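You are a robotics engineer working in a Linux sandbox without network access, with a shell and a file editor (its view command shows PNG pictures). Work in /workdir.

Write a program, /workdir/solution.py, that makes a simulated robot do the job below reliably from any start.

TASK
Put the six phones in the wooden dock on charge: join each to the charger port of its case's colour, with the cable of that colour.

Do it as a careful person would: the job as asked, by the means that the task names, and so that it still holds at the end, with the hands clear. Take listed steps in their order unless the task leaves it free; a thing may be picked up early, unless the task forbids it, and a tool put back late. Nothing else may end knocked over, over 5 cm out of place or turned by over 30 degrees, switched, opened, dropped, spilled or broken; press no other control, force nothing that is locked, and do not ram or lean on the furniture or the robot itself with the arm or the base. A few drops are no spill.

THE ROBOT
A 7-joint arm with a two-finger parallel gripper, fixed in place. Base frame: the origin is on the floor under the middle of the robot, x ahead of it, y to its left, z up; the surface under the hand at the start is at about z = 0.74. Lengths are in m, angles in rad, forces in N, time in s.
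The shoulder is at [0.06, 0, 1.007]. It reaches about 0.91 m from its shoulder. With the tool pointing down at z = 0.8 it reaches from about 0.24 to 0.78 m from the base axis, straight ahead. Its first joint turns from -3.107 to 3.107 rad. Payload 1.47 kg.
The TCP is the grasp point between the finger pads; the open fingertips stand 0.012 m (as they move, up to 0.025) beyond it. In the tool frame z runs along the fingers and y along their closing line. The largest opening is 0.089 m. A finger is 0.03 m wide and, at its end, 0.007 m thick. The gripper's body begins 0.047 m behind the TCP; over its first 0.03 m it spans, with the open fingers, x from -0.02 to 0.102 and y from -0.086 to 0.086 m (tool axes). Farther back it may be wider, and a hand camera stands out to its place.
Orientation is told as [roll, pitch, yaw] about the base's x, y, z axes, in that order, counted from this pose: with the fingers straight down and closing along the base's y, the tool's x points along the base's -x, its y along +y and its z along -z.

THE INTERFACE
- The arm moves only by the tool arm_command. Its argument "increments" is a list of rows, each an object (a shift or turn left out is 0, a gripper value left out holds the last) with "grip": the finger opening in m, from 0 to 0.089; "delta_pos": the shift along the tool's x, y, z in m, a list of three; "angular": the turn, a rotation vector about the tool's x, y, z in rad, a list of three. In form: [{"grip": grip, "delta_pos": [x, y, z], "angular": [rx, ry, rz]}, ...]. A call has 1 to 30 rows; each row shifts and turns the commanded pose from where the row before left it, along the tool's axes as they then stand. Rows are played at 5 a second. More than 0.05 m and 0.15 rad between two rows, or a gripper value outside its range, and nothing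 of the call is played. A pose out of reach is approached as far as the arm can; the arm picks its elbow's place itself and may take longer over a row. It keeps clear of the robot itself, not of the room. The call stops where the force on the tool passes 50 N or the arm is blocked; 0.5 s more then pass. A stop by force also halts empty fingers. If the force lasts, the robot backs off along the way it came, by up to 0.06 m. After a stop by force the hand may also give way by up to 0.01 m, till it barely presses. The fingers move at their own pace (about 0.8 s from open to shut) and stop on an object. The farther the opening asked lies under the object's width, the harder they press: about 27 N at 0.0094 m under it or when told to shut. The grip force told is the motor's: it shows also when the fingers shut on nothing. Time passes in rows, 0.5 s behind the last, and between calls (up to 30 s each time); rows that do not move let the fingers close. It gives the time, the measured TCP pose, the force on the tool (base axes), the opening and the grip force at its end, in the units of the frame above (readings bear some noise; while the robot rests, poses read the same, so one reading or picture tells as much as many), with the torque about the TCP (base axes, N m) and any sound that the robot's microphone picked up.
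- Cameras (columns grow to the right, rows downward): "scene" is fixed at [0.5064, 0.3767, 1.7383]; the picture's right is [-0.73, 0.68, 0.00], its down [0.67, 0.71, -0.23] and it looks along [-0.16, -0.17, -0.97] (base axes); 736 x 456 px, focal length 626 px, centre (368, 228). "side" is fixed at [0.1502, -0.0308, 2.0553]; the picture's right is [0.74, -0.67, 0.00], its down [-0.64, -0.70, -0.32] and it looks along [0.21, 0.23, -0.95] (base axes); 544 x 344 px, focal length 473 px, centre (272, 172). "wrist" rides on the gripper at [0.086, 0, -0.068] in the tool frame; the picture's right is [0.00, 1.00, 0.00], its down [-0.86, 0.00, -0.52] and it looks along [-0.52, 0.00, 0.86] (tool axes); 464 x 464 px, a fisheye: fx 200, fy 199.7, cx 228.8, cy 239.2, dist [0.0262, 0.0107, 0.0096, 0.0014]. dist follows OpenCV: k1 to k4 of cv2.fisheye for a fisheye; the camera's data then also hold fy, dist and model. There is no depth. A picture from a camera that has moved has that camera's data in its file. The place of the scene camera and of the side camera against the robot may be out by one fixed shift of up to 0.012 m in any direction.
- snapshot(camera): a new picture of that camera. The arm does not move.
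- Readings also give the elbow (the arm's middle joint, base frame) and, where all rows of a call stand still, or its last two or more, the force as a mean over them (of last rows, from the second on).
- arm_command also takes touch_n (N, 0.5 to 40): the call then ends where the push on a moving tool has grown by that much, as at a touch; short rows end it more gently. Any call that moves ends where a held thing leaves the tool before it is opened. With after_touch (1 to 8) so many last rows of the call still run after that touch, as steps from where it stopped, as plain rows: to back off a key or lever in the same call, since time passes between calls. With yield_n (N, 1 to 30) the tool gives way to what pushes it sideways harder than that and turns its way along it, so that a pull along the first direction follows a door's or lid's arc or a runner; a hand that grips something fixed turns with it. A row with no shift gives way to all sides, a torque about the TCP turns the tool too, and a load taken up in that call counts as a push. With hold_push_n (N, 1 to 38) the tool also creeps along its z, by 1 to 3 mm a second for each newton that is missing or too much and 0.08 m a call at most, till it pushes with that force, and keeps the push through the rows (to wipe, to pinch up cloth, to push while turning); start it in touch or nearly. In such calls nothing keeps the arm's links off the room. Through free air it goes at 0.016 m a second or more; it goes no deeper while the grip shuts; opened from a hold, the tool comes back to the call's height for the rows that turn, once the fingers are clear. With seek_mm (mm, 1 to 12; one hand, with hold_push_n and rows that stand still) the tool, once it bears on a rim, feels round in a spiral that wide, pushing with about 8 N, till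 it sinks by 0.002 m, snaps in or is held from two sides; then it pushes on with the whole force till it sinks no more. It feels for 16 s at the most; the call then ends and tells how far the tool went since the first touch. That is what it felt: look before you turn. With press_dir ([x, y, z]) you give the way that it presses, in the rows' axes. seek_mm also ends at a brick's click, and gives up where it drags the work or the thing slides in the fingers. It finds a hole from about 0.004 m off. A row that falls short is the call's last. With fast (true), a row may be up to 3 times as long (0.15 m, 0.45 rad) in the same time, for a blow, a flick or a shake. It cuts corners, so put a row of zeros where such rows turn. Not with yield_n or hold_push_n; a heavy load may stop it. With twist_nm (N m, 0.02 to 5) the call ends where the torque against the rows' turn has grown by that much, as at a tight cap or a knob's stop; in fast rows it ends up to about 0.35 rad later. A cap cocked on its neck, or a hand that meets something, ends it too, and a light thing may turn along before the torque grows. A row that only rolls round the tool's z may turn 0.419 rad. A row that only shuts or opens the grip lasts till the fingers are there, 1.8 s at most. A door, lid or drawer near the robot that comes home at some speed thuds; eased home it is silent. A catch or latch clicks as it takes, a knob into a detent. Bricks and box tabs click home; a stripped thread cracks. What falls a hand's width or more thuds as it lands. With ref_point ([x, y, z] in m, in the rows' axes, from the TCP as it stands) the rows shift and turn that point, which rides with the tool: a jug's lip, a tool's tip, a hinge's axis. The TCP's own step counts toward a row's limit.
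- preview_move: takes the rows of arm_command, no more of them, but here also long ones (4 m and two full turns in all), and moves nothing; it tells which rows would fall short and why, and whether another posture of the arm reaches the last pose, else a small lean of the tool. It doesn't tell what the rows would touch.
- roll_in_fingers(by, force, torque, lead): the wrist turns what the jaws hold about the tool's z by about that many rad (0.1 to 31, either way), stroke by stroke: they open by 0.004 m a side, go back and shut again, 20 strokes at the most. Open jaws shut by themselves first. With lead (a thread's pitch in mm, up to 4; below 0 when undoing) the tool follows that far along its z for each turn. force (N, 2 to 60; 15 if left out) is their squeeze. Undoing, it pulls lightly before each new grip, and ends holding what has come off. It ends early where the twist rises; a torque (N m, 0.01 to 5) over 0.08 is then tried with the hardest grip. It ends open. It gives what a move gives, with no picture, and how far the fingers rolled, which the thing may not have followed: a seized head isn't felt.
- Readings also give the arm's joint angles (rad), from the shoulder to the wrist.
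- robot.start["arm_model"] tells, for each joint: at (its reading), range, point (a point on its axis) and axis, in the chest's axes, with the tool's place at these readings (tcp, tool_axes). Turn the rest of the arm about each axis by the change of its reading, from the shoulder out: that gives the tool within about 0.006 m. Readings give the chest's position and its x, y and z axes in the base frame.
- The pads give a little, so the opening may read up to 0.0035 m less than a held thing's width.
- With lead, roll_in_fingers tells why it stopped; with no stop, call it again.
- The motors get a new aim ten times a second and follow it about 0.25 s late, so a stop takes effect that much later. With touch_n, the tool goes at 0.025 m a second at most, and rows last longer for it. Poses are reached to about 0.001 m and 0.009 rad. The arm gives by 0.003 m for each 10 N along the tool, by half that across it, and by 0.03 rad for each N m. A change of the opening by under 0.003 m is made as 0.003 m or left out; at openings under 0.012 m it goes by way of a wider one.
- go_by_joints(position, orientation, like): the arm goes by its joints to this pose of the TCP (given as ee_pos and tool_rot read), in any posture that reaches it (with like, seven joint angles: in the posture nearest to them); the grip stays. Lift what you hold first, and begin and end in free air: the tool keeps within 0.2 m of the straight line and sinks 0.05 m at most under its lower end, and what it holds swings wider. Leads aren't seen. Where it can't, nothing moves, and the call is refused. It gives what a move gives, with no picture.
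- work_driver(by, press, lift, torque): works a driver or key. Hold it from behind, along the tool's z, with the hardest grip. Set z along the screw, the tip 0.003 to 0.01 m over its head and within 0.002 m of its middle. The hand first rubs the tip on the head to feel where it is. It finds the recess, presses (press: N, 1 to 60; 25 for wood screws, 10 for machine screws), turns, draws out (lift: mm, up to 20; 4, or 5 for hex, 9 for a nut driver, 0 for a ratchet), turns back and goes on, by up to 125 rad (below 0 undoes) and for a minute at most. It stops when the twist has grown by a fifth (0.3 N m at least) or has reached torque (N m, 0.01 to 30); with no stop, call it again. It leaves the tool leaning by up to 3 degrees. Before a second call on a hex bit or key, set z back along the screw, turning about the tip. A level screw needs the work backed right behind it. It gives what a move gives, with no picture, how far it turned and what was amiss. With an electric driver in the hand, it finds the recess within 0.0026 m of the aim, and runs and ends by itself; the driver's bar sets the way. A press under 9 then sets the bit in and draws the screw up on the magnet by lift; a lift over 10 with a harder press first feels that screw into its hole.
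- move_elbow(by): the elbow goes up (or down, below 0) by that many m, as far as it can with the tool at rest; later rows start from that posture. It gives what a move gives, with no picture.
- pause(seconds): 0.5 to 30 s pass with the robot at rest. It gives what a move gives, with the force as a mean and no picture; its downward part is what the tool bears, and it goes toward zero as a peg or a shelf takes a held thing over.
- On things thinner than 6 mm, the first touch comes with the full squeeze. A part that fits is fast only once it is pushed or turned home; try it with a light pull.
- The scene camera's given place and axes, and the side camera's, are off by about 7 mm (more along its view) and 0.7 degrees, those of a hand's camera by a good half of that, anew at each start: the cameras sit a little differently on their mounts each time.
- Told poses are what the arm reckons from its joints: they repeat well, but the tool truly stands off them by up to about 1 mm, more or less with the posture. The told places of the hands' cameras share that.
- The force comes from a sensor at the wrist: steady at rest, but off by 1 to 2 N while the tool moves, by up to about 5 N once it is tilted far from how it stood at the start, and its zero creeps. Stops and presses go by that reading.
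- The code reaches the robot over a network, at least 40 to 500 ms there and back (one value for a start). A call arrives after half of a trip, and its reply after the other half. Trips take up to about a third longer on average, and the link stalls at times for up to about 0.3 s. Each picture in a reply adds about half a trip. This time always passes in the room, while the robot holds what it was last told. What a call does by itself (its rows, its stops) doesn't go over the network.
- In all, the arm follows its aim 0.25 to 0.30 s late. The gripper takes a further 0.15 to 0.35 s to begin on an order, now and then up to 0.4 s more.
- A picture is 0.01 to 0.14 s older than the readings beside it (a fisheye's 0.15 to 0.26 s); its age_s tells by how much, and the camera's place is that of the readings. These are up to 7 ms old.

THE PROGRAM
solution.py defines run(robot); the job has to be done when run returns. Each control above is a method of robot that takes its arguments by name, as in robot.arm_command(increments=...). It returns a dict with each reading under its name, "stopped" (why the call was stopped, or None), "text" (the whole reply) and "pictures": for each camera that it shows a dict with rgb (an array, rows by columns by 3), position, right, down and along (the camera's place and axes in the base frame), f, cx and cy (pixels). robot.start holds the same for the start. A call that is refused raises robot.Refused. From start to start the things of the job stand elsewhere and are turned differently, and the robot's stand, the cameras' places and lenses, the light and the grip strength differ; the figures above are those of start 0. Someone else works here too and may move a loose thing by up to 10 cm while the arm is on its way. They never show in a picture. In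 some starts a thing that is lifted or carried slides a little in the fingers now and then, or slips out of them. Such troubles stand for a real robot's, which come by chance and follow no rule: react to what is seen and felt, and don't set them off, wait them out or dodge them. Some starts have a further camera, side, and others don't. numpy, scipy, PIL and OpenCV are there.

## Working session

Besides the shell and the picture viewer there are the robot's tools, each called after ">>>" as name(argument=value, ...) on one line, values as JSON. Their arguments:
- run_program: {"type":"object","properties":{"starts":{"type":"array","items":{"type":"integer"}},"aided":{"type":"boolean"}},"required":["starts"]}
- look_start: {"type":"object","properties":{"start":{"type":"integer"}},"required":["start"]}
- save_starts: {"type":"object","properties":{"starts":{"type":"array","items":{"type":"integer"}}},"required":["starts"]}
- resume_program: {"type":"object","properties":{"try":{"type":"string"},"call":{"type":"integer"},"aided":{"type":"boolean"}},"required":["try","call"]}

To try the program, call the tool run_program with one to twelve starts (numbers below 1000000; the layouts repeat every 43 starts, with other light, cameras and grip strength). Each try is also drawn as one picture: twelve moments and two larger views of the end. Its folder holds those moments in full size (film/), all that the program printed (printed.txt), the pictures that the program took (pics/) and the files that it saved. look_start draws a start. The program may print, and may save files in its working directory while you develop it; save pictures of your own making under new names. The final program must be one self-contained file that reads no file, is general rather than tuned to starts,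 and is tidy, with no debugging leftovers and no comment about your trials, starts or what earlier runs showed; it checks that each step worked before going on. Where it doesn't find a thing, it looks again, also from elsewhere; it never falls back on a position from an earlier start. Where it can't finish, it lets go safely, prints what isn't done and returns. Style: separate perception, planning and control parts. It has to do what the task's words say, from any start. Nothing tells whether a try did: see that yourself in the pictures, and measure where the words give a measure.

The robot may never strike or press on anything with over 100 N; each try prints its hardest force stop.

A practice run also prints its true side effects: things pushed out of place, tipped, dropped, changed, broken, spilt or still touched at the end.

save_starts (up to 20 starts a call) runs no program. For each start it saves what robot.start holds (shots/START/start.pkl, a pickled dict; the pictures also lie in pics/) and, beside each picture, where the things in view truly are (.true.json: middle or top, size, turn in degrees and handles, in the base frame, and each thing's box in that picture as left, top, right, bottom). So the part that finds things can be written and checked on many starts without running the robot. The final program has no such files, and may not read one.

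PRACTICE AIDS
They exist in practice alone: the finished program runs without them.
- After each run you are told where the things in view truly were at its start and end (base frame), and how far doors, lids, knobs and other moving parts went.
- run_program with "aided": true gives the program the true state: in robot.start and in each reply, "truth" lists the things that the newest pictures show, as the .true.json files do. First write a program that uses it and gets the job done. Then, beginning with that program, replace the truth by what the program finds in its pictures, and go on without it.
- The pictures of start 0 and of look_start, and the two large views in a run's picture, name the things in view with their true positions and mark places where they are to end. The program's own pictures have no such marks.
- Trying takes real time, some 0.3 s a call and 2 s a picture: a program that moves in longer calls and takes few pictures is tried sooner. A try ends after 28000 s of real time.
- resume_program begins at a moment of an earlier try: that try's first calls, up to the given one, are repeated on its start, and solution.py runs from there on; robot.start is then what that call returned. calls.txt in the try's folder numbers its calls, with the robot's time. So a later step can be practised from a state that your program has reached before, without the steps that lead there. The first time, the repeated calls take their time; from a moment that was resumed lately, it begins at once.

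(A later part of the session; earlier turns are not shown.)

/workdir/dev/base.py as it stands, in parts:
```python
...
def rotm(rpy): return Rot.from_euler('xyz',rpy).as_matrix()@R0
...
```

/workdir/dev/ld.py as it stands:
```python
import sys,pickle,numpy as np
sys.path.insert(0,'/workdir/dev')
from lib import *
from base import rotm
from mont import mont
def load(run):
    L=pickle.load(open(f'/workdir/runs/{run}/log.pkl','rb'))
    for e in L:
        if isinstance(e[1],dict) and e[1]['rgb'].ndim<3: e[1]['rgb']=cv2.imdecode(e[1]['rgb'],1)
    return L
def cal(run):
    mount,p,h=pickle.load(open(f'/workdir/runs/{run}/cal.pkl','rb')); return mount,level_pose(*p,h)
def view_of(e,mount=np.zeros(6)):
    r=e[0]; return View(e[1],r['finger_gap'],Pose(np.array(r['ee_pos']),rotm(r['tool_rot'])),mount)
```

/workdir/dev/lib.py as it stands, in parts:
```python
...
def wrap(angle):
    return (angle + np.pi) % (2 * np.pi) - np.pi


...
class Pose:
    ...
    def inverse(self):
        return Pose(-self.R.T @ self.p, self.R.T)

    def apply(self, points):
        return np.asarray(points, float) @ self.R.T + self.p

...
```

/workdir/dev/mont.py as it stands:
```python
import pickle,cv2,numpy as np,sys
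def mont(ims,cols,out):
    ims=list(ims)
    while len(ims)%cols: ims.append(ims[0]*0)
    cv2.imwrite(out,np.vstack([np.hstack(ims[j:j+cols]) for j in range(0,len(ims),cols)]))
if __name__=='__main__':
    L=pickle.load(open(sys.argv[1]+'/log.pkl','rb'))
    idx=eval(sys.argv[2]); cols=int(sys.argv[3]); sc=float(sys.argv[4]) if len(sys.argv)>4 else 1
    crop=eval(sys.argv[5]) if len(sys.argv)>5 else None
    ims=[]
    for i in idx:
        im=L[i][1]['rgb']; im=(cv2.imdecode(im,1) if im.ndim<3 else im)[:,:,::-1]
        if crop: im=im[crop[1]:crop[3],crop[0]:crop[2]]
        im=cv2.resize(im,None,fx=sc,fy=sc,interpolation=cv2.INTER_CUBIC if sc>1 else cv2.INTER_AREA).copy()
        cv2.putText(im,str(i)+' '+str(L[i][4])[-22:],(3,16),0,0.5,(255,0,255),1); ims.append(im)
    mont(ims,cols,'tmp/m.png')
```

>>> run_program(starts=[7], aided=true)

```text
start 7: the program ran to its end; ended at 1209 s after 748 calls; force stops 0; side effects: none; picture: runs/013_start7/film.png
truly, at the start (base frame, m): green usb cable middle [0.377, 0.125, 0.742]; green wide plug middle [0.441, 0.178, 0.744], turned -66.0 degrees; green narrow plug middle [0.46, 0.138, 0.744], turned -66.0 degrees; black usb cable middle [0.332, 0.03, 0.742]; black wide plug middle [0.405, 0.071, 0.744], turned -76.0 degrees; black narrow plug middle [0.416, 0.028, 0.744], turned -76.0 degrees; red usb cable middle [0.374, -0.056, 0.742]; red wide plug middle [0.449, -0.019, 0.744], turned -79.0 degrees; red narrow plug middle [0.458, -0.062, 0.744], turned -79.0 degrees; white usb cable middle [0.39, -0.122, 0.742]; white wide plug middle [0.474, -0.123, 0.744], turned -105.0 degrees; white narrow plug middle [0.462, -0.165, 0.744], turned -105.0 degrees; yellow usb cable middle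 [0.324, -0.221, 0.742]; yellow wide plug middle [0.399, -0.182, 0.744], turned -78.0 degrees; yellow narrow plug middle [0.408, -0.225, 0.744], turned -78.0 degrees; blue usb cable middle [0.396, -0.356, 0.742]
truly, at the end (base frame, m): green usb cable middle [0.457, -0.047, 0.769]; green wide plug middle [0.517, -0.01, 0.763], turned -90.0 degrees; green narrow plug middle [0.548, -0.055, 0.797], turned -90.0 degrees; black usb cable middle [0.403, -0.29, 0.751]; black wide plug middle [0.471, -0.276, 0.75], turned -94.0 degrees; black narrow plug middle [0.452, -0.233, 0.747], turned -30.0 degrees; red usb cable middle [0.457, 0.132, 0.767]; red wide plug middle [0.517, 0.17, 0.762], turned -90.0 degrees; red narrow plug middle [0.548, 0.125, 0.797], turned -90.0 degrees; white usb cable middle [0.459, -0.229, 0.761]; white wide plug middle [0.517, -0.19, 0.762], turned -90.0 degrees; white narrow plug middle [0.547, -0.236, 0.796], turned -88.0 degrees; yellow usb cable middle [0.456, 0.043, 0.767]; yellow wide plug middle [0.516, 0.08, 0.762], turned -90.0 degrees; yellow narrow plug middle [0.547, 0.035, 0.797], turned -90.0 degrees; blue usb cable middle [0.456, -0.138, 0.768]
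Not done: these plugs are not in: black wide, black narrow.
```

```bash
cd /workdir && grep -vE '^#' runs/013_start7/log.txt | cut -c1-220 | head -150
```

```text
dock cost 0.3846151987095347
dock cost 0.31171526394093096
calibrate 16 [0.47 0.82] [ 0.0037 -0.0004 -0.0011  0.0053  0.0016  0.006   0.5299  0.1697  0.74   -0.001 ]
calibrate 16 [0.42 0.87] [ 0.0036 -0.0004 -0.0011  0.0057  0.0017  0.0061  0.5298  0.1697  0.74   -0.0008]
calibrate 31 [0.21 0.32] [ 0.0034 -0.0001 -0.0012  0.0067  0.0024  0.0064  0.529   0.1697  0.7397 -0.0001]
calibrate 31 [0.2  0.32] [ 0.0034 -0.     -0.0012  0.0067  0.0024  0.0064  0.529   0.1698  0.7398 -0.0001]
cases (['red', 'yellow', 'green', 'blue', 'white', 'black'], array([0.44986464, 0.37530922, 0.1496233 , 0.31526519, 0.33881686, 0.17138102]))
plan 2.13 ('park', 'black', None)
parking 0.13220739726060882
STEP park black [-0.126 -0.099] [-0.15  0.01]
  fits [('wide', -0.33, 0.975), ('wide', 0.49, 0.973), ('wide', -0.33, 0.975), ('wide', -1.56, 0.854), ('narrow', 0.03, 0.89), ('narrow', 0.59, 0.864), ('narrow', 0.03, 0.89), ('narrow', -1.57, 0.729)]
plug black wide [-125.2  -99.9    5.4] h 14 p 1 r -19 0.98
plan 1.63 ('wide', 'yellow', array([-0.06 , -0.046]))
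STEP wide yellow [-0.133 -0.353] [-0.06  -0.136]
  fits [('wide', -0.12, 0.979), ('wide', 0.47, 0.978), ('wide', -0.35, 0.979), ('wide', -1.55, 0.851), ('narrow', 0.05, 0.878), ('narrow', 0.59, 0.858), ('narrow', 0.05, 0.878), ('narrow', -1.55, 0.742)]
plug yellow wide [-132.3 -352.7    4.6] h 13 p 0 r -7 0.98
pushed True [-0.7  0.6  0.3]
pulled 3.9 [-0.7  0.6  0.3]
  fits [('narrow', -0.1, 0.975), ('narrow', 0.41, 0.973), ('narrow', -0.49, 0.974), ('narrow', 1.47, 0.899)]
plug yellow narrow [ -41.9 -154.3    4.1] h -15 p 1 r -6 0.97
pushed True [ 0.   0.7 -0.3]
pulled -0.2 [-0.1  0.5 -0.4]
plan 1.32 ('wide', 'white', array([-0.06 , -0.046]))
STEP wide white [-0.056 -0.292] [-0.06  -0.406]
  fits [('wide', 0.37, 0.983), ('wide', 0.37, 0.983), ('wide', -0.44, 0.982), ('wide', -1.54, 0.845), ('narrow', 0.03, 0.884), ('narrow', 0.03, 0.884), ('narrow', 0.03, 0.884), ('narrow', -1.53, 0.692)]
plug white wide [ -56.2 -292.7    6.6] h -16 p 2 r 21 0.98
pushed True [4.5 0.3 3.9]
pulled 2.5 [4.4 0.3 3.8]
  fits [('narrow', 0.18, 0.978), ('narrow', 0.4, 0.98), ('narrow', -0.52, 0.978), ('narrow', 1.54, 0.897)]
plug white narrow [ -35.1 -417.4    5.4] h -12 p 0 r 23 0.98
pushed True [-0.   0.  -0.2]
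pulled 0.0 [-0.2  0.   0.1]
plan 1.01 ('wide', 'blue', array([-0.06 , -0.046]))
STEP wide blue [-0.055 -0.5  ] [-0.06  -0.316]
  fits [('wide', -0.39, 0.968), ('wide', 0.41, 0.969), ('wide', -0.39, 0.968), ('wide', -1.54, 0.877), ('narrow', 0.03, 0.913), ('narrow', 0.03, 0.913), ('narrow', -0.52, 0.886), ('narrow', -1.54, 0.769)]
plug blue wide [ -55.1 -499.7    4.5] h 3 p 0 r 23 0.97
pushed True [-1.1  0.2  0.6]
pulled 3.7 [-1.1  0.2  0.6]
  fits [('narrow', 0.28, 0.963), ('narrow', 0.28, 0.963), ('narrow', -0.51, 0.961), ('narrow', 1.48, 0.927)]
plug blue narrow [ -43.8 -336.1    4.4] h -17 p 2 r 16 0.96
pushed True [ 0.  -0.1 -0.4]
pulled -2.7 [-0.1 -0.1 -0.2]
plan 1.01 ('wide', 'black', array([-0.06 , -0.046]))
STEP wide black [-0.15   0.055] [-0.06  -0.496]
  fits [('wide', 0.41, 0.95), ('wide', 0.41, 0.95), ('wide', -0.38, 0.951), ('wide', -1.57, 0.875), ('narrow', -0.02, 0.899), ('narrow', 0.56, 0.875), ('narrow', 0.02, 0.899), ('narrow', -1.55, 0.745)]
plug black wide [-149.    54.7    6.5] h -7 p 0 r -22 0.95
pushed False [-2.5  1.8  2. ]
pulled -1.9 [-2.7  1.9  1.9]
plan 1.02 ('park', 'green', None)
parking 0.07189435686763405
STEP park green [-0.089  0.008] [-0.12  0.  ]
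  fits [('wide', -0.19, 0.968), ('wide', 0.48, 0.967), ('wide', -0.33, 0.968), ('wide', 1.57, 0.837), ('narrow', 0.03, 0.884), ('narrow', 0.03, 0.884), ('narrow', 0.03, 0.884), ('narrow', 1.5, 0.74)]
plug green wide [-89.3   7.3   5.3] h 24 p 0 r -19 0.97
plan 0.55 ('wide', 'red', array([-0.06 , -0.046]))
STEP wide red [-0.082 -0.189] [-0.06  -0.046]
  fits [('wide', -0.36, 0.976), ('wide', 0.45, 0.977), ('wide', -0.37, 0.976), ('wide', -1.55, 0.864), ('narrow', 0.05, 0.892), ('narrow', 0.58, 0.869), ('narrow', 0.05, 0.892), ('narrow', -1.56, 0.75)]
plug red wide [ -81.7 -189.2    5.1] h 11 p -0 r 26 0.98
plan 1.32 ('park', 'green', None)
parking 0.07423329235810747
STEP park green [-0.119  0.045] [-0.15  0.  ]
  fits [('wide', -0.37, 0.972), ('wide', 0.44, 0.97), ('wide', -0.37, 0.972), ('wide', -1.56, 0.874), ('narrow', 0.02, 0.901), ('narrow', 0.02, 0.901), ('narrow', 0.02, 0.901), ('narrow', -1.54, 0.76)]
plug green wide [-118.6   44.4    5.5] h -5 p 1 r -21 0.97
plan 0.9 ('wide', 'black', array([-0.06 , -0.046]))
STEP wide black [-0.053 -0.447] [-0.06  -0.496]
  fits [('wide', -0.38, 0.973), ('wide', 0.44, 0.971), ('wide', -0.38, 0.973), ('wide', -1.56, 0.879), ('narrow', 0.04, 0.905), ('narrow', 0.58, 0.88), ('narrow', -0.53, 0.881), ('narrow', -1.53, 0.758)]
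plug black wide [ -52.2 -446.7    8. ] h -0 p -7 r -22 0.97
pushed False [-2.3 -0.9  7. ]
pulled -1.7 [-2.9 -0.8  7. ]
plan 1.5 ('wide', 'black', array([-0.06 , -0.046]))
STEP wide black [-0.058 -0.447] [-0.06  -0.496]
  fits [('wide', -0.4, 0.974), ('wide', 0.42, 0.975), ('wide', -0.4, 0.974), ('wide', -1.55, 0.868), ('narrow', 0.03, 0.891), ('narrow', 0.03, 0.891), ('narrow', -0.55, 0.866), ('narrow', -1.54, 0.747)]
plug black wide [ -57.1 -447.4    7.9] h -2 p -10 r 24 0.97
pushed False [-3.8  1.7  6.1]
pulled -2.5 [-4.6  2.   6.4]
plan 2.1 ('wide', 'black', array([-0.06 , -0.046]))
STEP wide black [-0.054 -0.451] [-0.06  -0.496]
  fits [('wide', -0.4, 0.97), ('wide', 0.41, 0.97), ('wide', -0.4, 0.97), ('wide', -1.56, 0.88), ('narrow', 0.03, 0.91), ('narrow', 0.03, 0.91), ('narrow', -0.54, 0.887), ('narrow', -1.54, 0.757)]
plug black wide [ -54.1 -451.4    8.6] h -1 p -12 r -23 0.97
pushed False [-4.5  3.3  7.3]
pulled -4.0 [-5.6  3.7  7.1]
plan 2.38 ('wide', 'red', array([-0.06 , -0.046]))
STEP wide red [-0.066 -0.181] [-0.06  -0.046]
  fits [('wide', -0.0, 0.965), ('wide', 0.4, 0.974), ('wide', -0.41, 0.974), ('wide', -1.57, 0.867), ('narrow', -0.01, 0.902), ('narrow', -0.01, 0.902), ('narrow', -0.01, 0.902), ('narrow', -1.56, 0.757)]
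plug red wide [ -66.1 -181.1    5.2] h -4 p -0 r -23 0.97
pushed True [-0.7 -0.2 -0.1]
pulled -0.3 [-1.  -0.2 -0.3]
  fits [('narrow', 0.0, 0.975), ('narrow', 0.41, 0.971), ('narrow', -0.49, 0.973), ('narrow', 1.54, 0.894)]
plug red narrow [-31.4 -57.    4.2] h -9 p 2 r 0 0.97
pushed True [ 1.1 -0.2  0. ]
pulled -0.4 [ 0.9 -0.1 -0.2]
plan 0.02 ('wide', 'green', array([-0.06 , -0.046]))
STEP wide green [-0.15   0.045] [-0.06  -0.226]
  fits [('wide', -0.37, 0.976), ('wide', 0.43, 0.974), ('wide', -0.38, 0.976), ('wide', -1.55, 0.872), ('narrow', 0.03, 0.899), ('narrow', 0.03, 0.899), ('narrow', -0.53, 0.875), ('narrow', -1.53, 0.759)]
plug green wide [-148.9   44.7    5.4] h -7 p 0 r -21 0.98
pushed True [ 1.2 -0.2  1.7]
pulled 2.5 [ 1.1 -0.2  1.7]
  fits [('narrow', 0.0, 0.967), ('narrow', 0.38, 0.968), ('narrow', -0.48, 0.97), ('narrow', 1.51, 0.91)]
plug green narrow [ -37.6 -240.     4.3] h -13 p 3 r -27 0.97
pushed True [ 0.8  0.  -0.2]
pulled -0.5 [ 0.6  0.1 -0.3]
plan 0.0 ('wide', 'black', array([-0.06 , -0.046]))
STEP wide black [-0.052 -0.446] [-0.06  -0.496]
  fits [('wide', 0.42, 0.963), ('wide', 0.42, 0.963), ('wide', -0.39, 0.965), ('wide', -1.56, 0.886), ('narrow', 0.04, 0.908), ('narrow', 0.04, 0.908), ('narrow', -0.53, 0.881), ('narrow', -1.55, 0.759)]
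plug black wide [ -51.8 -447.4    9.2] h 1 p -13 r -23 0.96
pushed False [-2.2 -3.   8.4]
pulled -4.2 [-3.  -3.2  8.6]
plan 0.0 ('wide', 'black', array([-0.06 , -0.046]))
STEP wide black [-0.056 -0.452] [-0.06  -0.496]
  fits [('wide', 0.41, 0.97), ('wide', 0.41, 0.97), ('wide', -0.41, 0.971), ('wide', -1.56, 0.885), ('narrow', 0.03, 0.908), ('narrow', 0.03, 0.908), ('narrow', -0.54, 0.881), ('narrow', -1.55, 0.76)]
plug black wide [ -55.9 -452.7    9.4] h -1 p -13 r -23 0.97
pushed False [-2.1 -0.1  8.5]
pulled -1.7 [-2.6  0.   8.8]
plan 0.0 ('wide', 'black', array([-0.06 , -0.046]))
STEP wide black [-0.054 -0.449] [-0.06  -0.496]
  fits [('wide', -0.39, 0.968), ('wide', 0.41, 0.966), ('wide', -0.39, 0.968), ('wide', -1.57, 0.885), ('narrow', 0.03, 0.912), ('narrow', 0.03, 0.912), ('narrow', -0.53, 0.885), ('narrow', -1.55, 0.763)]
plug black wide [ -54.4 -449.9    9. ] h -0 p -14 r -22 0.97
pushed False [-3.8  2.6  7.1]
pulled -3.1 [-4.5  2.9  7.1]
plan 0.0 ('wide', 'black', array([-0.06 , -0.046]))
STEP wide black [-0.053 -0.447] [-0.06  -0.496]
  fits [('wide', -0.38, 0.96), ('wide', 0.46, 0.958), ('wide', -0.38, 0.96), ('wide', 1.57, 0.902), ('narrow', -0.02, 0.926), ('narrow', 0.02, 0.926), ('narrow', -0.51, 0.899), ('narrow', 1.56, 0.776)]
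plug black wide [ -53.4 -447.9    9.5] h -1 p -15 r -22 0.96
pushed False [-0.5  0.2  9.3]
pulled -2.0 [-2.4  0.3  9.9]
plan 0.0 None
```

View /workdir/runs/013_start7/film.png

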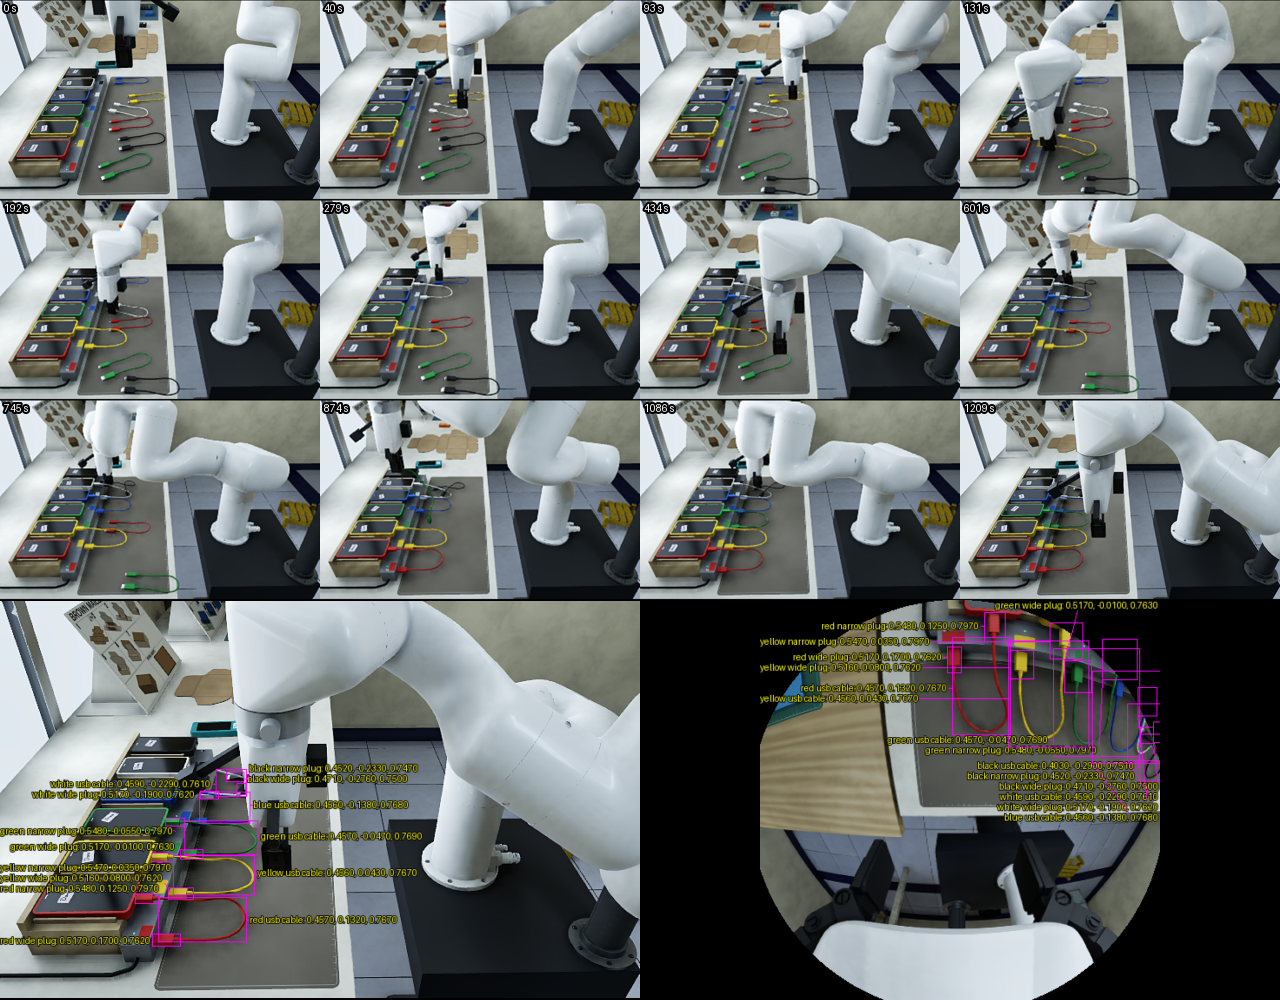

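```bash
cd /workdir && awk '/STEP wide white/,/STEP wide blue/' runs/013_start7/log.txt | grep -v fits | cut -c1-260; echo ......; awk '/STEP wide black \[-0.15/,/STEP park green/' runs/013_start7/log.txt | grep -v fits | cut -c1-330 | head -45
```

```text
STEP wide white [-0.056 -0.292] [-0.06  -0.406]
#122 join_charger/inspect n10 t181.5 p[-130.3, -241.8, 85.0] F[0.0, -0.4, -0.1] g0.0256 
#123 pic36 join_charger/inspect
#124 join_charger/inspect n6 t183.4 p[-130.4, -342.1, 84.8] F[-0.1, -0.3, 0.0] g0.0256 
#125 pic37 join_charger/inspect
plug white wide [ -56.2 -292.7    6.6] h -16 p 2 r 21 0.98
#126 join_charger/take n2 t185.9 p[-58.9, -291.6, 85.6] F[0.1, 0.0, 0.1] g0.0256 
#127 join_charger/take/settle n3 t187.1 p[-59.7, -291.3, 50.5] F[0.0, -0.1, 0.0] g0.0256 
#128 pic38 join_charger/take
#129 join_charger/take n1 t188.1 p[-59.6, -291.6, 38.0] F[-0.1, -0.2, 0.2] g0.0256 
#130 join_charger/take n8 t190.3 p[-59.7, -290.8, 26.0] F[-0.1, -0.2, -0.1] g0.0256 
#131 join_charger/take/set_grip n1 t191.5 p[-59.7, -290.8, 26.1] F[-0.1, -0.2, 0.1] g0.016 
#132 pic39 join_charger/take
#133 join_charger/carry n3 t192.8 p[-59.6, -291.1, 51.3] F[-0.1, -0.0, 0.0] g0.016 
#134 join_charger/carry n12 t195.9 p[-23.8, -303.2, 286.2] F[-0.1, -0.2, -0.4] g0.016 
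#135 join_charger/carry n13 t199.1 p[12.7, -378.7, 286.0] F[-0.1, -0.1, -0.2] g0.016 
#136 join_charger/carry n5 t200.7 p[12.5, -378.1, 250.4] F[0.0, -0.2, 0.0] g0.016 
#137 join_charger/carry n11 t203.5 p[-42.6, -360.1, 91.6] F[0.0, -0.2, 0.1] g0.016 
#138 join_charger/push_home/settle n5 t205.2 p[-31.7, -360.1, 43.7] F[-0.1, -0.0, 0.0] g0.016 
#139 pic40 join_charger/push_home
#140 join_charger/push_home n13 t208.2 p[-21.1, -359.9, 44.9] F[0.1, -0.1, 1.6] g0.016 ["stopped in row 12: the force on the tool changed by as much as was asked; the commanded pose now lies on the row's line, as far along as the tool got"]
#141 join_charger/push_home n5 t220.9 p[-13.3, -359.7, 47.5] F[-1.8, -0.2, 0.3] g0.016 ['the tool went since the first touch: [0.0076, 0.0003, 0.0024]', 'heard: snap', 'stopped in row 5: it sank and bears again, or is held from two sides; the commanded pose is
pushed True [4.5 0.3 3.9]
#142 join_charger/push_home n4 t222.3 p[-13.3, -359.8, 47.5] F[-1.4, -0.2, 0.4] g0.016 
#143 join_charger/push_home n4 t223.8 p[-13.4, -359.7, 47.4] F[2.4, -0.5, -1.1] g0.016 
pulled 2.5 [4.4 0.3 3.8]
#144 join_charger/finish/let_go/set_grip n1 t225.0 p[-14.4, -359.6, 47.3] F[-0.1, -0.3, 0.1] g0.024 
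#145 join_charger/finish/let_go/rise n3 t226.2 p[-13.9, -359.7, 67.0] F[-0.1, -0.2, 0.0] g0.024 
#146 join_charger/finish/let_go/rise n1 t227.2 p[-14.5, -359.3, 109.8] F[0.0, -0.2, 0.2] g0.024 
#147 join_phone/inspect n6 t229.0 p[-134.6, -355.6, 84.2] F[-0.2, -0.3, 0.2] g0.0268 
#148 pic41 join_phone/inspect
#149 join_phone/inspect n6 t230.9 p[-134.7, -456.0, 84.4] F[-0.2, -0.3, 0.1] g0.0268 
#150 pic42 join_phone/inspect
plug white narrow [ -35.1 -417.4    5.4] h -12 p 0 r 23 0.98
#151 join_phone/take n3 t233.1 p[-40.6, -416.4, 84.9] F[0.0, -0.5, 0.2] g0.0208 
#152 join_phone/take/settle n3 t234.3 p[-40.9, -415.6, 49.9] F[-0.1, -0.4, 0.1] g0.0208 
#153 join_phone/take/settle n3 t235.6 p[-40.0, -416.6, 51.1] F[-0.1, -0.2, 0.1] g0.0208 
#154 join_phone/take/settle n3 t236.8 p[-41.1, -416.3, 50.9] F[-0.1, -0.2, 0.1] g0.0208 
#155 pic43 join_phone/take
#156 join_phone/take n1 t237.7 p[-40.8, -416.5, 37.9] F[-0.1, -0.2, 0.1] g0.0208 
#157 join_phone/take n8 t240.0 p[-41.1, -416.1, 26.4] F[-0.1, -0.2, 0.1] g0.0208 
#158 join_phone/take/set_grip n1 t241.2 p[-41.1, -416.1, 26.3] F[-0.1, -0.2, 0.2] g0.0124 
#159 pic44 join_phone/take
#160 join_phone n3 t242.5 p[-40.8, -416.3, 52.9] F[-0.2, -0.3, 0.0] g0.0124 
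#161 join_phone n2 t243.5 p[-38.6, -405.1, 78.9] F[-0.2, -0.4, 0.1] g0.0124 
#162 join_phone/push_home/settle n3 t244.8 p[-19.2, -404.7, 78.7] F[-0.3, -0.2, -0.1] g0.0124 
#163 pic45 join_phone/push_home
#164 join_phone/push_home n24 t250.3 p[12.2, -405.0, 78.8] F[-8.5, 1.2, 3.0] g0.0124 ['heard: snap']
pushed True [-0.   0.  -0.2]
#165 join_phone/push_home n4 t251.7 p[12.1, -405.0, 78.8] F[-5.3, 0.5, 1.7] g0.0124 
#166 join_phone/push_home n4 t253.1 p[12.1, -405.0, 78.7] F[-3.1, 0.1, 0.6] g0.0124 
#167 join_phone/push_home n4 t254.6 p[12.0, -405.0, 79.1] F[-0.3, -0.4, -0.9] g0.0124 
pulled 0.0 [-0.2  0.   0.1]
#168 join_phone/finish/let_go/set_grip n1 t255.8 p[12.1, -405.0, 79.2] F[-0.1, -0.4, 0.0] g0.0204 
#169 join_phone/finish/let_go/rise n3 t257.0 p[11.9, -405.7, 99.3] F[-0.1, -0.3, 0.0] g0.0204 
#170 join_phone/finish/let_go/rise n1 t257.8 p[11.5, -405.5, 110.4] F[-0.3, -0.2, 0.1] g0.0204 
#171 survey n9 t260.2 p[-180.1, -524.3, 150.1] F[-0.1, -0.2, 0.1] g0.0888 
#172 pic46 survey
#173 survey n7 t262.4 p[-179.3, -349.5, 150.2] F[0.0, -0.3, 0.1] g0.0888 
#174 pic47 survey
#175 survey n7 t264.6 p[-179.1, -174.6, 150.0] F[-0.1, -0.4, 0.0] g0.0888 
#176 pic48 survey
#177 survey n7 t266.8 p[-177.8, 1.2, 150.0] F[-0.2, -0.4, 0.3] g0.0888 
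#178 pic49 survey
plan 1.01 ('wide', 'blue', array([-0.06 , -0.046]))
STEP wide blue [-0.055 -0.5  ] [-0.06  -0.316]
......
STEP wide black [-0.15   0.055] [-0.06  -0.496]
#237 join_charger/inspect n6 t355.4 p[-221.8, 106.4, 85.0] F[0.1, -0.5, -0.2] g0.0256 
#238 pic64 join_charger/inspect
#239 join_charger/inspect n6 t357.4 p[-222.0, 6.4, 85.5] F[0.1, -0.5, -0.1] g0.0256 
#240 pic65 join_charger/inspect
plug black wide [-149.    54.7    6.5] h -7 p 0 r -22 0.95
#241 join_charger/take n2 t360.4 p[-150.1, 57.0, 85.9] F[0.2, -0.5, -0.3] g0.0256 
#242 join_charger/take/settle n3 t361.6 p[-150.7, 56.3, 50.6] F[0.1, -0.5, -0.1] g0.0256 
#243 join_charger/take/settle n3 t362.8 p[-152.7, 55.1, 51.8] F[0.0, -0.5, -0.1] g0.0256 
#244 join_charger/take/settle n3 t364.0 p[-153.5, 55.4, 50.4] F[0.0, -0.3, -0.2] g0.0256 
#245 pic66 join_charger/take
#246 join_charger/take n1 t365.3 p[-153.4, 55.3, 37.0] F[0.1, -0.6, -0.2] g0.0256 
#247 join_charger/take n8 t367.5 p[-154.0, 55.5, 25.8] F[-0.1, -0.5, 0.0] g0.0256 
#248 join_charger/take/set_grip n1 t368.9 p[-153.0, 55.5, 25.6] F[-0.1, -0.5, 0.0] g0.016 
#249 pic67 join_charger/take
#250 join_charger/carry n3 t370.2 p[-153.6, 55.1, 50.9] F[0.2, -0.4, -0.2] g0.016 
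#251 join_charger/carry n12 t373.3 p[-114.1, 49.9, 285.7] F[-0.1, -0.4, -0.2] g0.016 
#252 join_charger/carry n30 t379.9 p[-9.3, -390.4, 284.7] F[0.0, -0.4, -0.1] g0.016 
#253 join_charger/carry n19 t384.3 p[9.9, -468.4, 285.3] F[-0.1, -0.4, -0.2] g0.016 
#254 join_charger/carry n5 t385.9 p[9.7, -468.8, 250.1] F[0.0, -0.6, 0.0] g0.016 
#255 join_charger/carry n11 t388.8 p[-44.8, -450.4, 90.3] F[-0.1, -0.5, -0.1] g0.016 
#256 join_charger/push_home/settle n5 t390.4 p[-33.0, -450.2, 42.2] F[-0.1, -0.5, 0.0] g0.016 
#257 join_charger/push_home/settle n3 t391.6 p[-32.0, -450.3, 43.4] F[-0.2, -0.6, 0.0] g0.016 
#258 pic68 join_charger/push_home
#259 join_charger/push_home n13 t394.9 p[-20.8, -449.9, 43.8] F[-1.0, -0.7, 0.4] g0.016 ["stopped in row 13: the force on the tool changed by as much as was asked; the commanded pose now lies on the row's line, as far along as the tool got"]
#260 join_charger/push_home n5 t412.2 p[-20.3, -448.2, 45.1] F[-10.1, -4.5, -4.9] g0.016 ['the tool went since the first touch: [0.0005, 0.0018, 0.0011]']
pushed False [-2.5  1.8  2. ]
#261 join_charger/push_home n4 t413.6 p[-20.3, -448.1, 45.1] F[-6.0, -5.3, -6.6] g0.016 
#262 join_charger/push_home n4 t415.0 p[-20.4, -448.1, 45.1] F[-4.1, -5.6, -7.5] g0.016 
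#263 join_charger/push_home n4 t416.4 p[-20.5, -448.1, 45.0] F[-2.1, -5.9, -8.4] g0.016 
pulled -1.9 [-2.7  1.9  1.9]
#264 join_charger/finish n5 t418.1 p[-55.1, -444.3, 48.6] F[0.0, -0.7, -0.1] g0.016 
#265 join_charger/finish/lay_down n1 t418.9 p[-55.2, -447.0, 45.7] F[-0.2, -0.8, -0.2] g0.016 
#266 join_charger/finish/lay_down n8 t421.1 p[-55.5, -446.8, 29.8] F[0.0, -0.6, -0.1] g0.016 
#267 join_charger/finish/lay_down/let_go/set_grip n1 t422.7 p[-55.3, -446.6, 29.7] F[0.0, -0.8, 0.1] g0.024 
#268 finish/lay_down/let_go/rise n3 t423.9 p[-55.9, -446.7, 50.4] F[0.1, -0.7, 0.0] g0.024 
#269 finish/lay_down/let_go/rise n2 t424.9 p[-56.9, -446.4, 114.3] F[-0.3, -1.0, 0.2] g0.024 
#270 survey n7 t426.9 p[-173.9, -522.7, 151.8] F[-0.1, -0.5, 0.1] g0.0888 
#271 pic69 survey
#272 survey n7 t429.1 p[-176.2, -347.9, 151.6] F[-0.2, -0.7, -0.1] g0.0888 
#273 pic70 survey
#274 survey n7 t431.6 p[-178.6, -172.7, 150.9] F[-0.2, -0.9, -0.2] g0.0888 
#275 pic71 survey
#276 survey n7 t434.0 p[-180.6, 2.7, 150.7] F[-0.2, -0.7, 0.0] g0.0888 
#277 pic72 survey
```

```bash
cd /workdir && head -5 runs/013_start7/calls.txt | cut -c1-400; ls -la --time-style=full-iso runs/013_start7 runs/013_start7/pics | head -24; grep -E 'pic[0-9]+ join_charger/(take|push_home)' runs/013_start7/log.txt | tr '\n' ' ' | cut -c1-1500; python3 dev/mont.py runs/013_start7 "[27,28,39,40,67,68]" 3 2 "(120,110,340,340)"
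```

```text
1 3.3 s go_by_joints
2 4.5 s arm_command
3 4.6 s snapshot
4 6.7 s arm_command
5 6.8 s snapshot
runs/013_start7:
total 47708
drwxr-xr-x  4 agent agent     4096 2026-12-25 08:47:14.600491190 +0000 .
drwxr-xr-x 20 agent agent     4096 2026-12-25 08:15:49.548401072 +0000 ..
-rw-r--r--  1 agent agent      261 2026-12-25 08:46:38.578562891 +0000 cal.pkl
-rw-r--r--  1 agent agent    17328 1970-01-01 00:00:00.000000000 +0000 calls.txt
drwxr-xr-x  2 agent agent     4096 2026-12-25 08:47:14.524491186 +0000 film
-rw-r--r--  1 agent agent  1551677 1970-01-01 00:00:00.000000000 +0000 film.png
-rw-r--r--  1 agent agent 47105692 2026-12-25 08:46:38.572489467 +0000 log.pkl
-rw-r--r--  1 agent agent    65357 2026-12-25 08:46:38.549259397 +0000 log.txt
drwxr-xr-x  2 agent agent    20480 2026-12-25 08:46:36.559170982 +0000 pics
-rw-r--r--  1 agent agent       60 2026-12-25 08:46:38.549259397 +0000 printed.txt
-rw-r--r--  1 agent agent    59578 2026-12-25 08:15:49.555800856 +0000 solution.py

runs/013_start7/pics:
total 44392
drwxr-xr-x 2 agent agent  20480 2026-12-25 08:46:36.559170982 +0000 .
drwxr-xr-x 4 agent agent   4096 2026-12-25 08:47:14.600491190 +0000 ..
-rw-r--r-- 1 agent agent    196 1970-01-01 00:00:00.000000000 +0000 000_scene.json
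-rw-r--r-- 1 agent agent 427735 1970-01-01 00:00:00.000000000 +0000 000_scene.png
-rw-r--r-- 1 agent agent    195 1970-01-01 00:00:00.000000000 +0000 000_side.json
-rw-r--r-- 1 agent agent 246659 1970-01-01 00:00:00.000000000 +0000 000_side.png
-rw-r--r-- 1 agent agent    269 1970-01-01 00:00:00.000000000 +0000 000_wrist.json
-rw-r--r-- 1 agent agent 254513 1970-01-01 00:00:00.000000000 +0000 000_wrist.png
#68 pic24 join_charger/take #72 pic25 join_charger/take #80 pic26 join_charger/push_home #128 pic38 join_charger/take #132 pic39 join_charger/take #139 pic40 join_charger/push_home #185 pic52 join_charger/take #189 pic53 join_charger/take #197 pic54 join_charger/push_home #245 pic66 join_charger/take #249 pic67 join_charger/take #258 pic68 join_charger/push_home #316 pic83 join_charger/take #320 pic84 join_charger/take #369 pic99 join_charger/take #373 pic100 join_charger/take #380 pic101 join_charger/push_home #406 pic108 join_charger/take #410 pic109 join_charger/take #418 pic110 join_charger/push_home #445 pic117 join_charger/take #449 pic118 join_charger/take #458 pic119 join_charger/push_home #486 pic126 join_charger/take #490 pic127 join_charger/take #498 pic128 join_charger/push_home #543 pic140 join_charger/take #547 pic141 join_charger/take #555 pic142 join_charger/push_home #600 pic154 join_charger/take #604 pic155 join_charger/take #612 pic156 join_charger/push_home #640 pic163 join_charger/take #644 pic164 join_charger/take #652 pic165 join_charger/push_home #680 pic172 join_charger/take #684 pic173 join_charger/take #691 pic174 join_charger/push_home #717 pic181 join_charger/take #721 pic182 join_charger/take #728 pic183 join_charger/push_home 
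```

View /workdir/tmp/m.png

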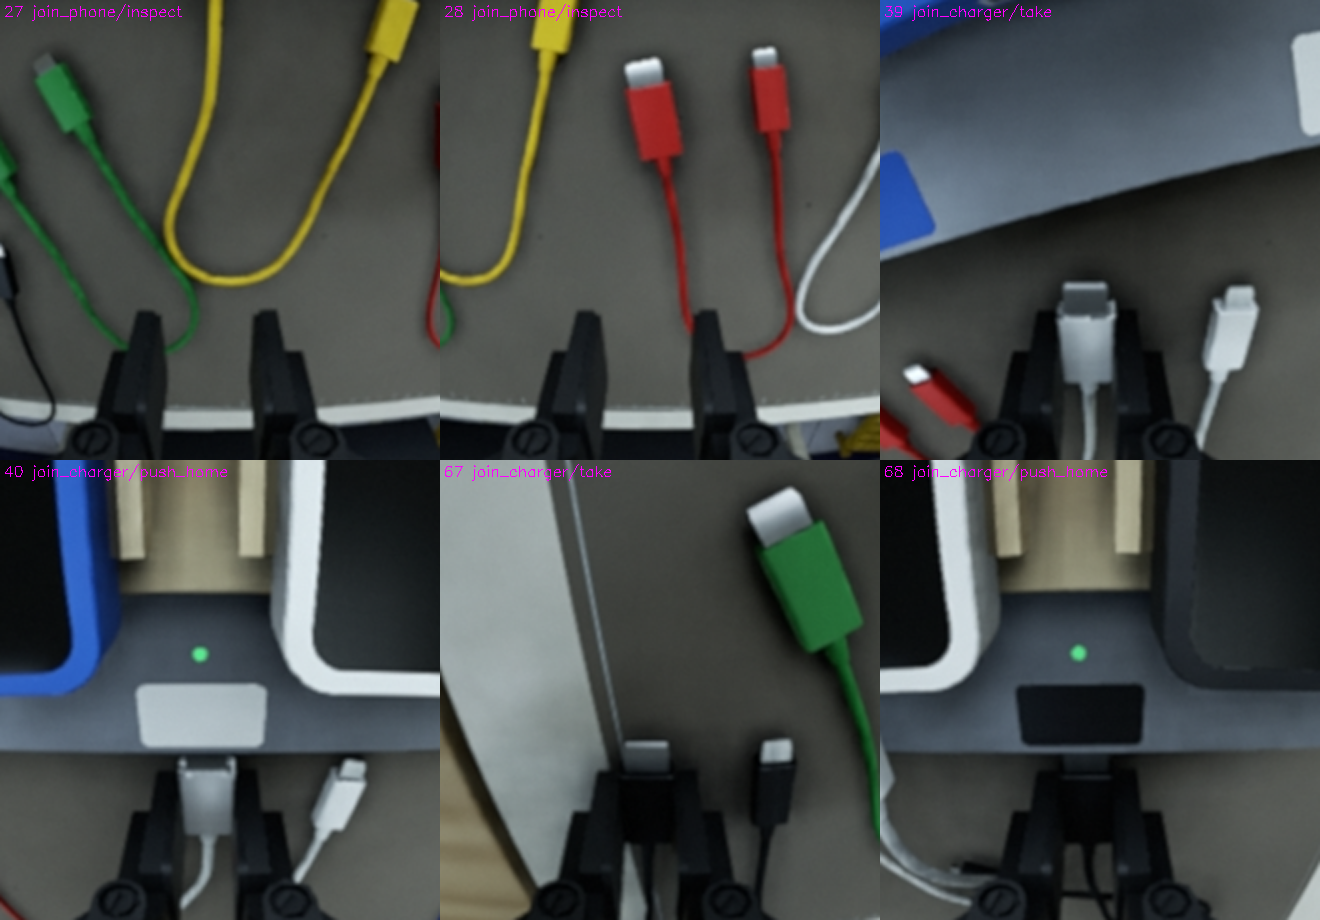

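```bash
cd /workdir/dev && cat > t1.py <<'E'
from ld import *
np.set_printoptions(linewidth=200,precision=1,suppress=True)
run=sys.argv[1]; L=load(run); mount,dock=cal(run)
def tr(e,name):
    for t in e[2] or []:
        if t['name']==name: return t
for i,e in enumerate(L):
    if not any(w in e[4] for w in ('take','push_home','carry')): continue
    if e[0]['finger_gap']>0.018: continue
    hand=Pose(np.array(e[0]['ee_pos']),rotm(e[0]['tool_rot']))
    ts=[t for t in e[2] if 'plug' in t['name']]
    t=min(ts,key=lambda t:np.linalg.norm(np.array(t['centre'])-hand.p))
    if np.linalg.norm(np.array(t['centre'])-hand.p)>0.04: continue
    o=tr(e,t['name'].replace('wide','X').replace('narrow','wide').replace('X','narrow'))
    print(i,e[4][-16:],t['name'],hand.inverse().apply(t['centre'])*1000,'yaw %.0f'%np.degrees(wrap(np.radians(t['yaw']+90)-hand.heading)),{k:v for k,v in t.items() if k not in('name','centre','box','size','yaw')},
          o and (dock.inverse().apply(o['centre'])*1000,round(np.degrees(wrap(np.radians(o['yaw']+90)-dock.heading))),o.get('tilt')))
E
python3 t1.py 013_start7; python3 - <<'E'
from ld import *
L=load('013_start7'); print(L[39][2][:3])
E
```

```text
17 park/take black wide plug [ 6.  -0.5 21.5] yaw 0 {'tilt': 90, 'foot_top_z': [0.74, 0.749]} (array([-113. , -141.8,    4. ]), 14, 90)
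25 oin_charger/take yellow wide plug [ 5.6  0.1 21. ] yaw -0 {'tilt': 90, 'foot_top_z': [0.74, 0.749]} (array([-121. , -394.8,    4. ]), 12, 90)
26 harger/push_home yellow wide plug [ 5.8 -0.7 21.5] yaw 0 {'tilt': 90, 'foot_top_z': [0.758, 0.767]} (array([ -49. , -146.8,    4. ]), -16, 90)
30 join_phone/take yellow narrow plug [ 6.8 -0.7 21.8] yaw -0 {'tilt': 90, 'foot_top_z': [0.74, 0.748]} (array([-13. , -89.8,  22. ]), 0, 89)
31 _phone/push_home yellow narrow plug [ 6.   0.1 22. ] yaw -0 {'tilt': 90, 'foot_top_z': [0.793, 0.802]} (array([-13. , -89.8,  22. ]), 0, 89)
39 oin_charger/take white wide plug [ 4.9 -0.3 21.1] yaw 1 {'tilt': 90, 'foot_top_z': [0.74, 0.749]} (array([ -67. , -334.8,    4. ]), -15, 90)
40 harger/push_home white wide plug [ 3.8 -0.2 24.7] yaw -0 {'tilt': 94, 'foot_top_z': [0.753, 0.765]} (array([ -44.9, -408.8,    4. ]), -10, 90)
44 join_phone/take white narrow plug [ 6.5  0.3 22.3] yaw -0 {'tilt': 90, 'foot_top_z': [0.74, 0.748]} (array([ -12. , -359.8,   22. ]), 0, 89)
45 _phone/push_home white narrow plug [ 6.3  0.  21.7] yaw -1 {'tilt': 90, 'foot_top_z': [0.793, 0.801]} (array([ -12. , -359.8,   22. ]), 0, 89)
67 oin_charger/take black wide plug [ 4.9 -0.2 20.6] yaw -0 {'tilt': 88, 'foot_top_z': [0.74, 0.75]} (array([-150. ,   17.2,    4. ]), -2, 90)
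68 harger/push_home black wide plug [ 5.1 -0.5 20.4] yaw 0 {'tilt': 88, 'foot_top_z': [0.757, 0.768]} (array([ -89.9, -404.8,    7. ]), 86, 80)
76 park/take green wide plug [ 6.6 -0.  20.6] yaw 0 {'tilt': 90, 'foot_top_z': [0.74, 0.749]} (array([-69. , -31.8,   4. ]), 24, 90)
84 oin_charger/take red wide plug [ 5.7 -0.  20.5] yaw 0 {'tilt': 90, 'foot_top_z': [0.74, 0.749]} (array([ -71. , -231.8,    4. ]), 11, 90)
92 park/take green wide plug [ 6.1 -0.5 20.5] yaw 0 {'tilt': 89, 'foot_top_z': [0.74, 0.75]} (array([-121. ,    0.2,    4. ]), -6, 90)
100 oin_charger/take black wide plug [ 3.6 -0.  21.7] yaw -0 {'tilt': 80, 'foot_top_z': [0.739, 0.755]} (array([ -74.9, -401.8,    6. ]), 59, 81)
101 harger/push_home black wide plug [ 4.3 -0.2 21.4] yaw -0 {'tilt': 80, 'foot_top_z': [0.753, 0.77]} (array([ -88.9, -406.8,    7. ]), 80, 82)
109 oin_charger/take black wide plug [ 4.   0.1 22.4] yaw 0 {'tilt': 77, 'foot_top_z': [0.738, 0.757]} (array([ -78.9, -405.8,    8. ]), 60, 81)
110 harger/push_home black wide plug [ 4.   0.2 22.1] yaw -0 {'tilt': 77, 'foot_top_z': [0.752, 0.77]} (array([ -96.9, -404.8,    6. ]), 91, 81)
118 oin_charger/take black wide plug [ 5.7 -0.2 22. ] yaw 0 {'tilt': 74, 'foot_top_z': [0.738, 0.758]} (array([ -82.9, -405.8,    6. ]), 65, 79)
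119 harger/push_home black wide plug [ 5.7 -0.1 22.5] yaw -0 {'tilt': 75, 'foot_top_z': [0.751, 0.771]} (array([ -96.9, -404.8,    6. ]), 92, 81)
127 oin_charger/take red wide plug [ 6.7 -0.2 20.8] yaw 1 {'tilt': 90, 'foot_top_z': [0.74, 0.749]} (array([ -67. , -227.8,    4. ]), -4, 90)
128 harger/push_home red wide plug [ 6.5  0.1 21.7] yaw -0 {'tilt': 90, 'foot_top_z': [0.758, 0.767]} (array([-41. , -49.8,   4. ]), -9, 90)
132 join_phone/take red narrow plug [ 5.3 -0.5 22.5] yaw 0 {'tilt': 90, 'foot_top_z': [0.74, 0.748]} (array([-12. ,   0.2,  22. ]), 0, 90)
133 _phone/push_home red narrow plug [ 5.4 -0.2 22.1] yaw -0 {'tilt': 90, 'foot_top_z': [0.793, 0.801]} (array([-12. ,   0.2,  22. ]), 0, 90)
141 oin_charger/take green wide plug [ 6.5 -0.6 21. ] yaw 0 {'tilt': 88, 'foot_top_z': [0.74, 0.75]} (array([-151. ,    4.2,    4. ]), -5, 90)
142 harger/push_home green wide plug [ 6.1  0.1 20.5] yaw 0 {'tilt': 89, 'foot_top_z': [0.757, 0.768]} (array([ -45. , -230.8,    4. ]), -13, 90)
146 join_phone/take green narrow plug [ 5.9 -0.3 21.3] yaw -0 {'tilt': 90, 'foot_top_z': [0.74, 0.748]} (array([ -12. , -179.8,   23. ]), 0, 86)
147 _phone/push_home green narrow plug [ 6.4  0.  21.1] yaw 0 {'tilt': 90, 'foot_top_z': [0.793, 0.801]} (array([ -12. , -179.8,   23. ]), 0, 86)
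155 oin_charger/take black wide plug [ 4.5  0.4 22.9] yaw 0 {'tilt': 73, 'foot_top_z': [0.737, 0.759]} (array([ -83.9, -404.8,    6. ]), 65, 80)
156 harger/push_home black wide plug [ 4.8  0.3 23.1] yaw 0 {'tilt': 74, 'foot_top_z': [0.751, 0.772]} (array([ -98.9, -404.8,    6. ]), 93, 82)
164 oin_charger/take black wide plug [ 5.6  0.3 23.2] yaw 0 {'tilt': 72, 'foot_top_z': [0.737, 0.759]} (array([ -78.9, -402.8,    7. ]), 64, 77)
165 harger/push_home black wide plug [ 5.3  0.1 22.9] yaw 0 {'tilt': 72, 'foot_top_z': [0.75, 0.772]} (array([ -95.9, -403.8,    6. ]), 91, 82)
173 oin_charger/take black wide plug [ 4.9 -0.3 22.5] yaw -1 {'tilt': 72, 'foot_top_z': [0.737, 0.76]} (array([ -77.9, -402.8,    7. ]), 62, 78)
174 harger/push_home black wide plug [ 4.9 -0.3 21.4] yaw -1 {'tilt': 72, 'foot_top_z': [0.75, 0.773]} (array([ -88.9, -405.8,    8. ]), 73, 86)
182 oin_charger/take black wide plug [ 4.8 -0.3 22. ] yaw 0 {'tilt': 71, 'foot_top_z': [0.737, 0.76]} (array([ -74.9, -402.8,    7. ]), 61, 77)
183 harger/push_home black wide plug [ 5.3 -0.5 22.8] yaw 0 {'tilt': 75, 'foot_top_z': [0.751, 0.771]} (array([ -90.9, -404.8,    8. ]), 75, 86)
[{'name': 'green usb cable', 'centre': [0.377, 0.125, 0.742], 'corners': [[0.328, 0.122, 0.742], [0.346, 0.093, 0.742], [0.443, 0.131, 0.744], [0.422, 0.17, 0.744]], 'top_z': 0.744}, {'name': 'green wide plug', 'centre': [0.441, 0.178, 0.744], 'size': [0.016, 0.009, 0.044], 'yaw': -66.0, 'tilt': 90, 'foot_top_z': [0.74, 0.749]}, {'name': 'green narrow plug', 'centre': [0.46, 0.138, 0.744], 'size': [0.012, 0.008, 0.038], 'yaw': -66.0, 'tilt': 90, 'foot_top_z': [0.74, 0.748]}]
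```

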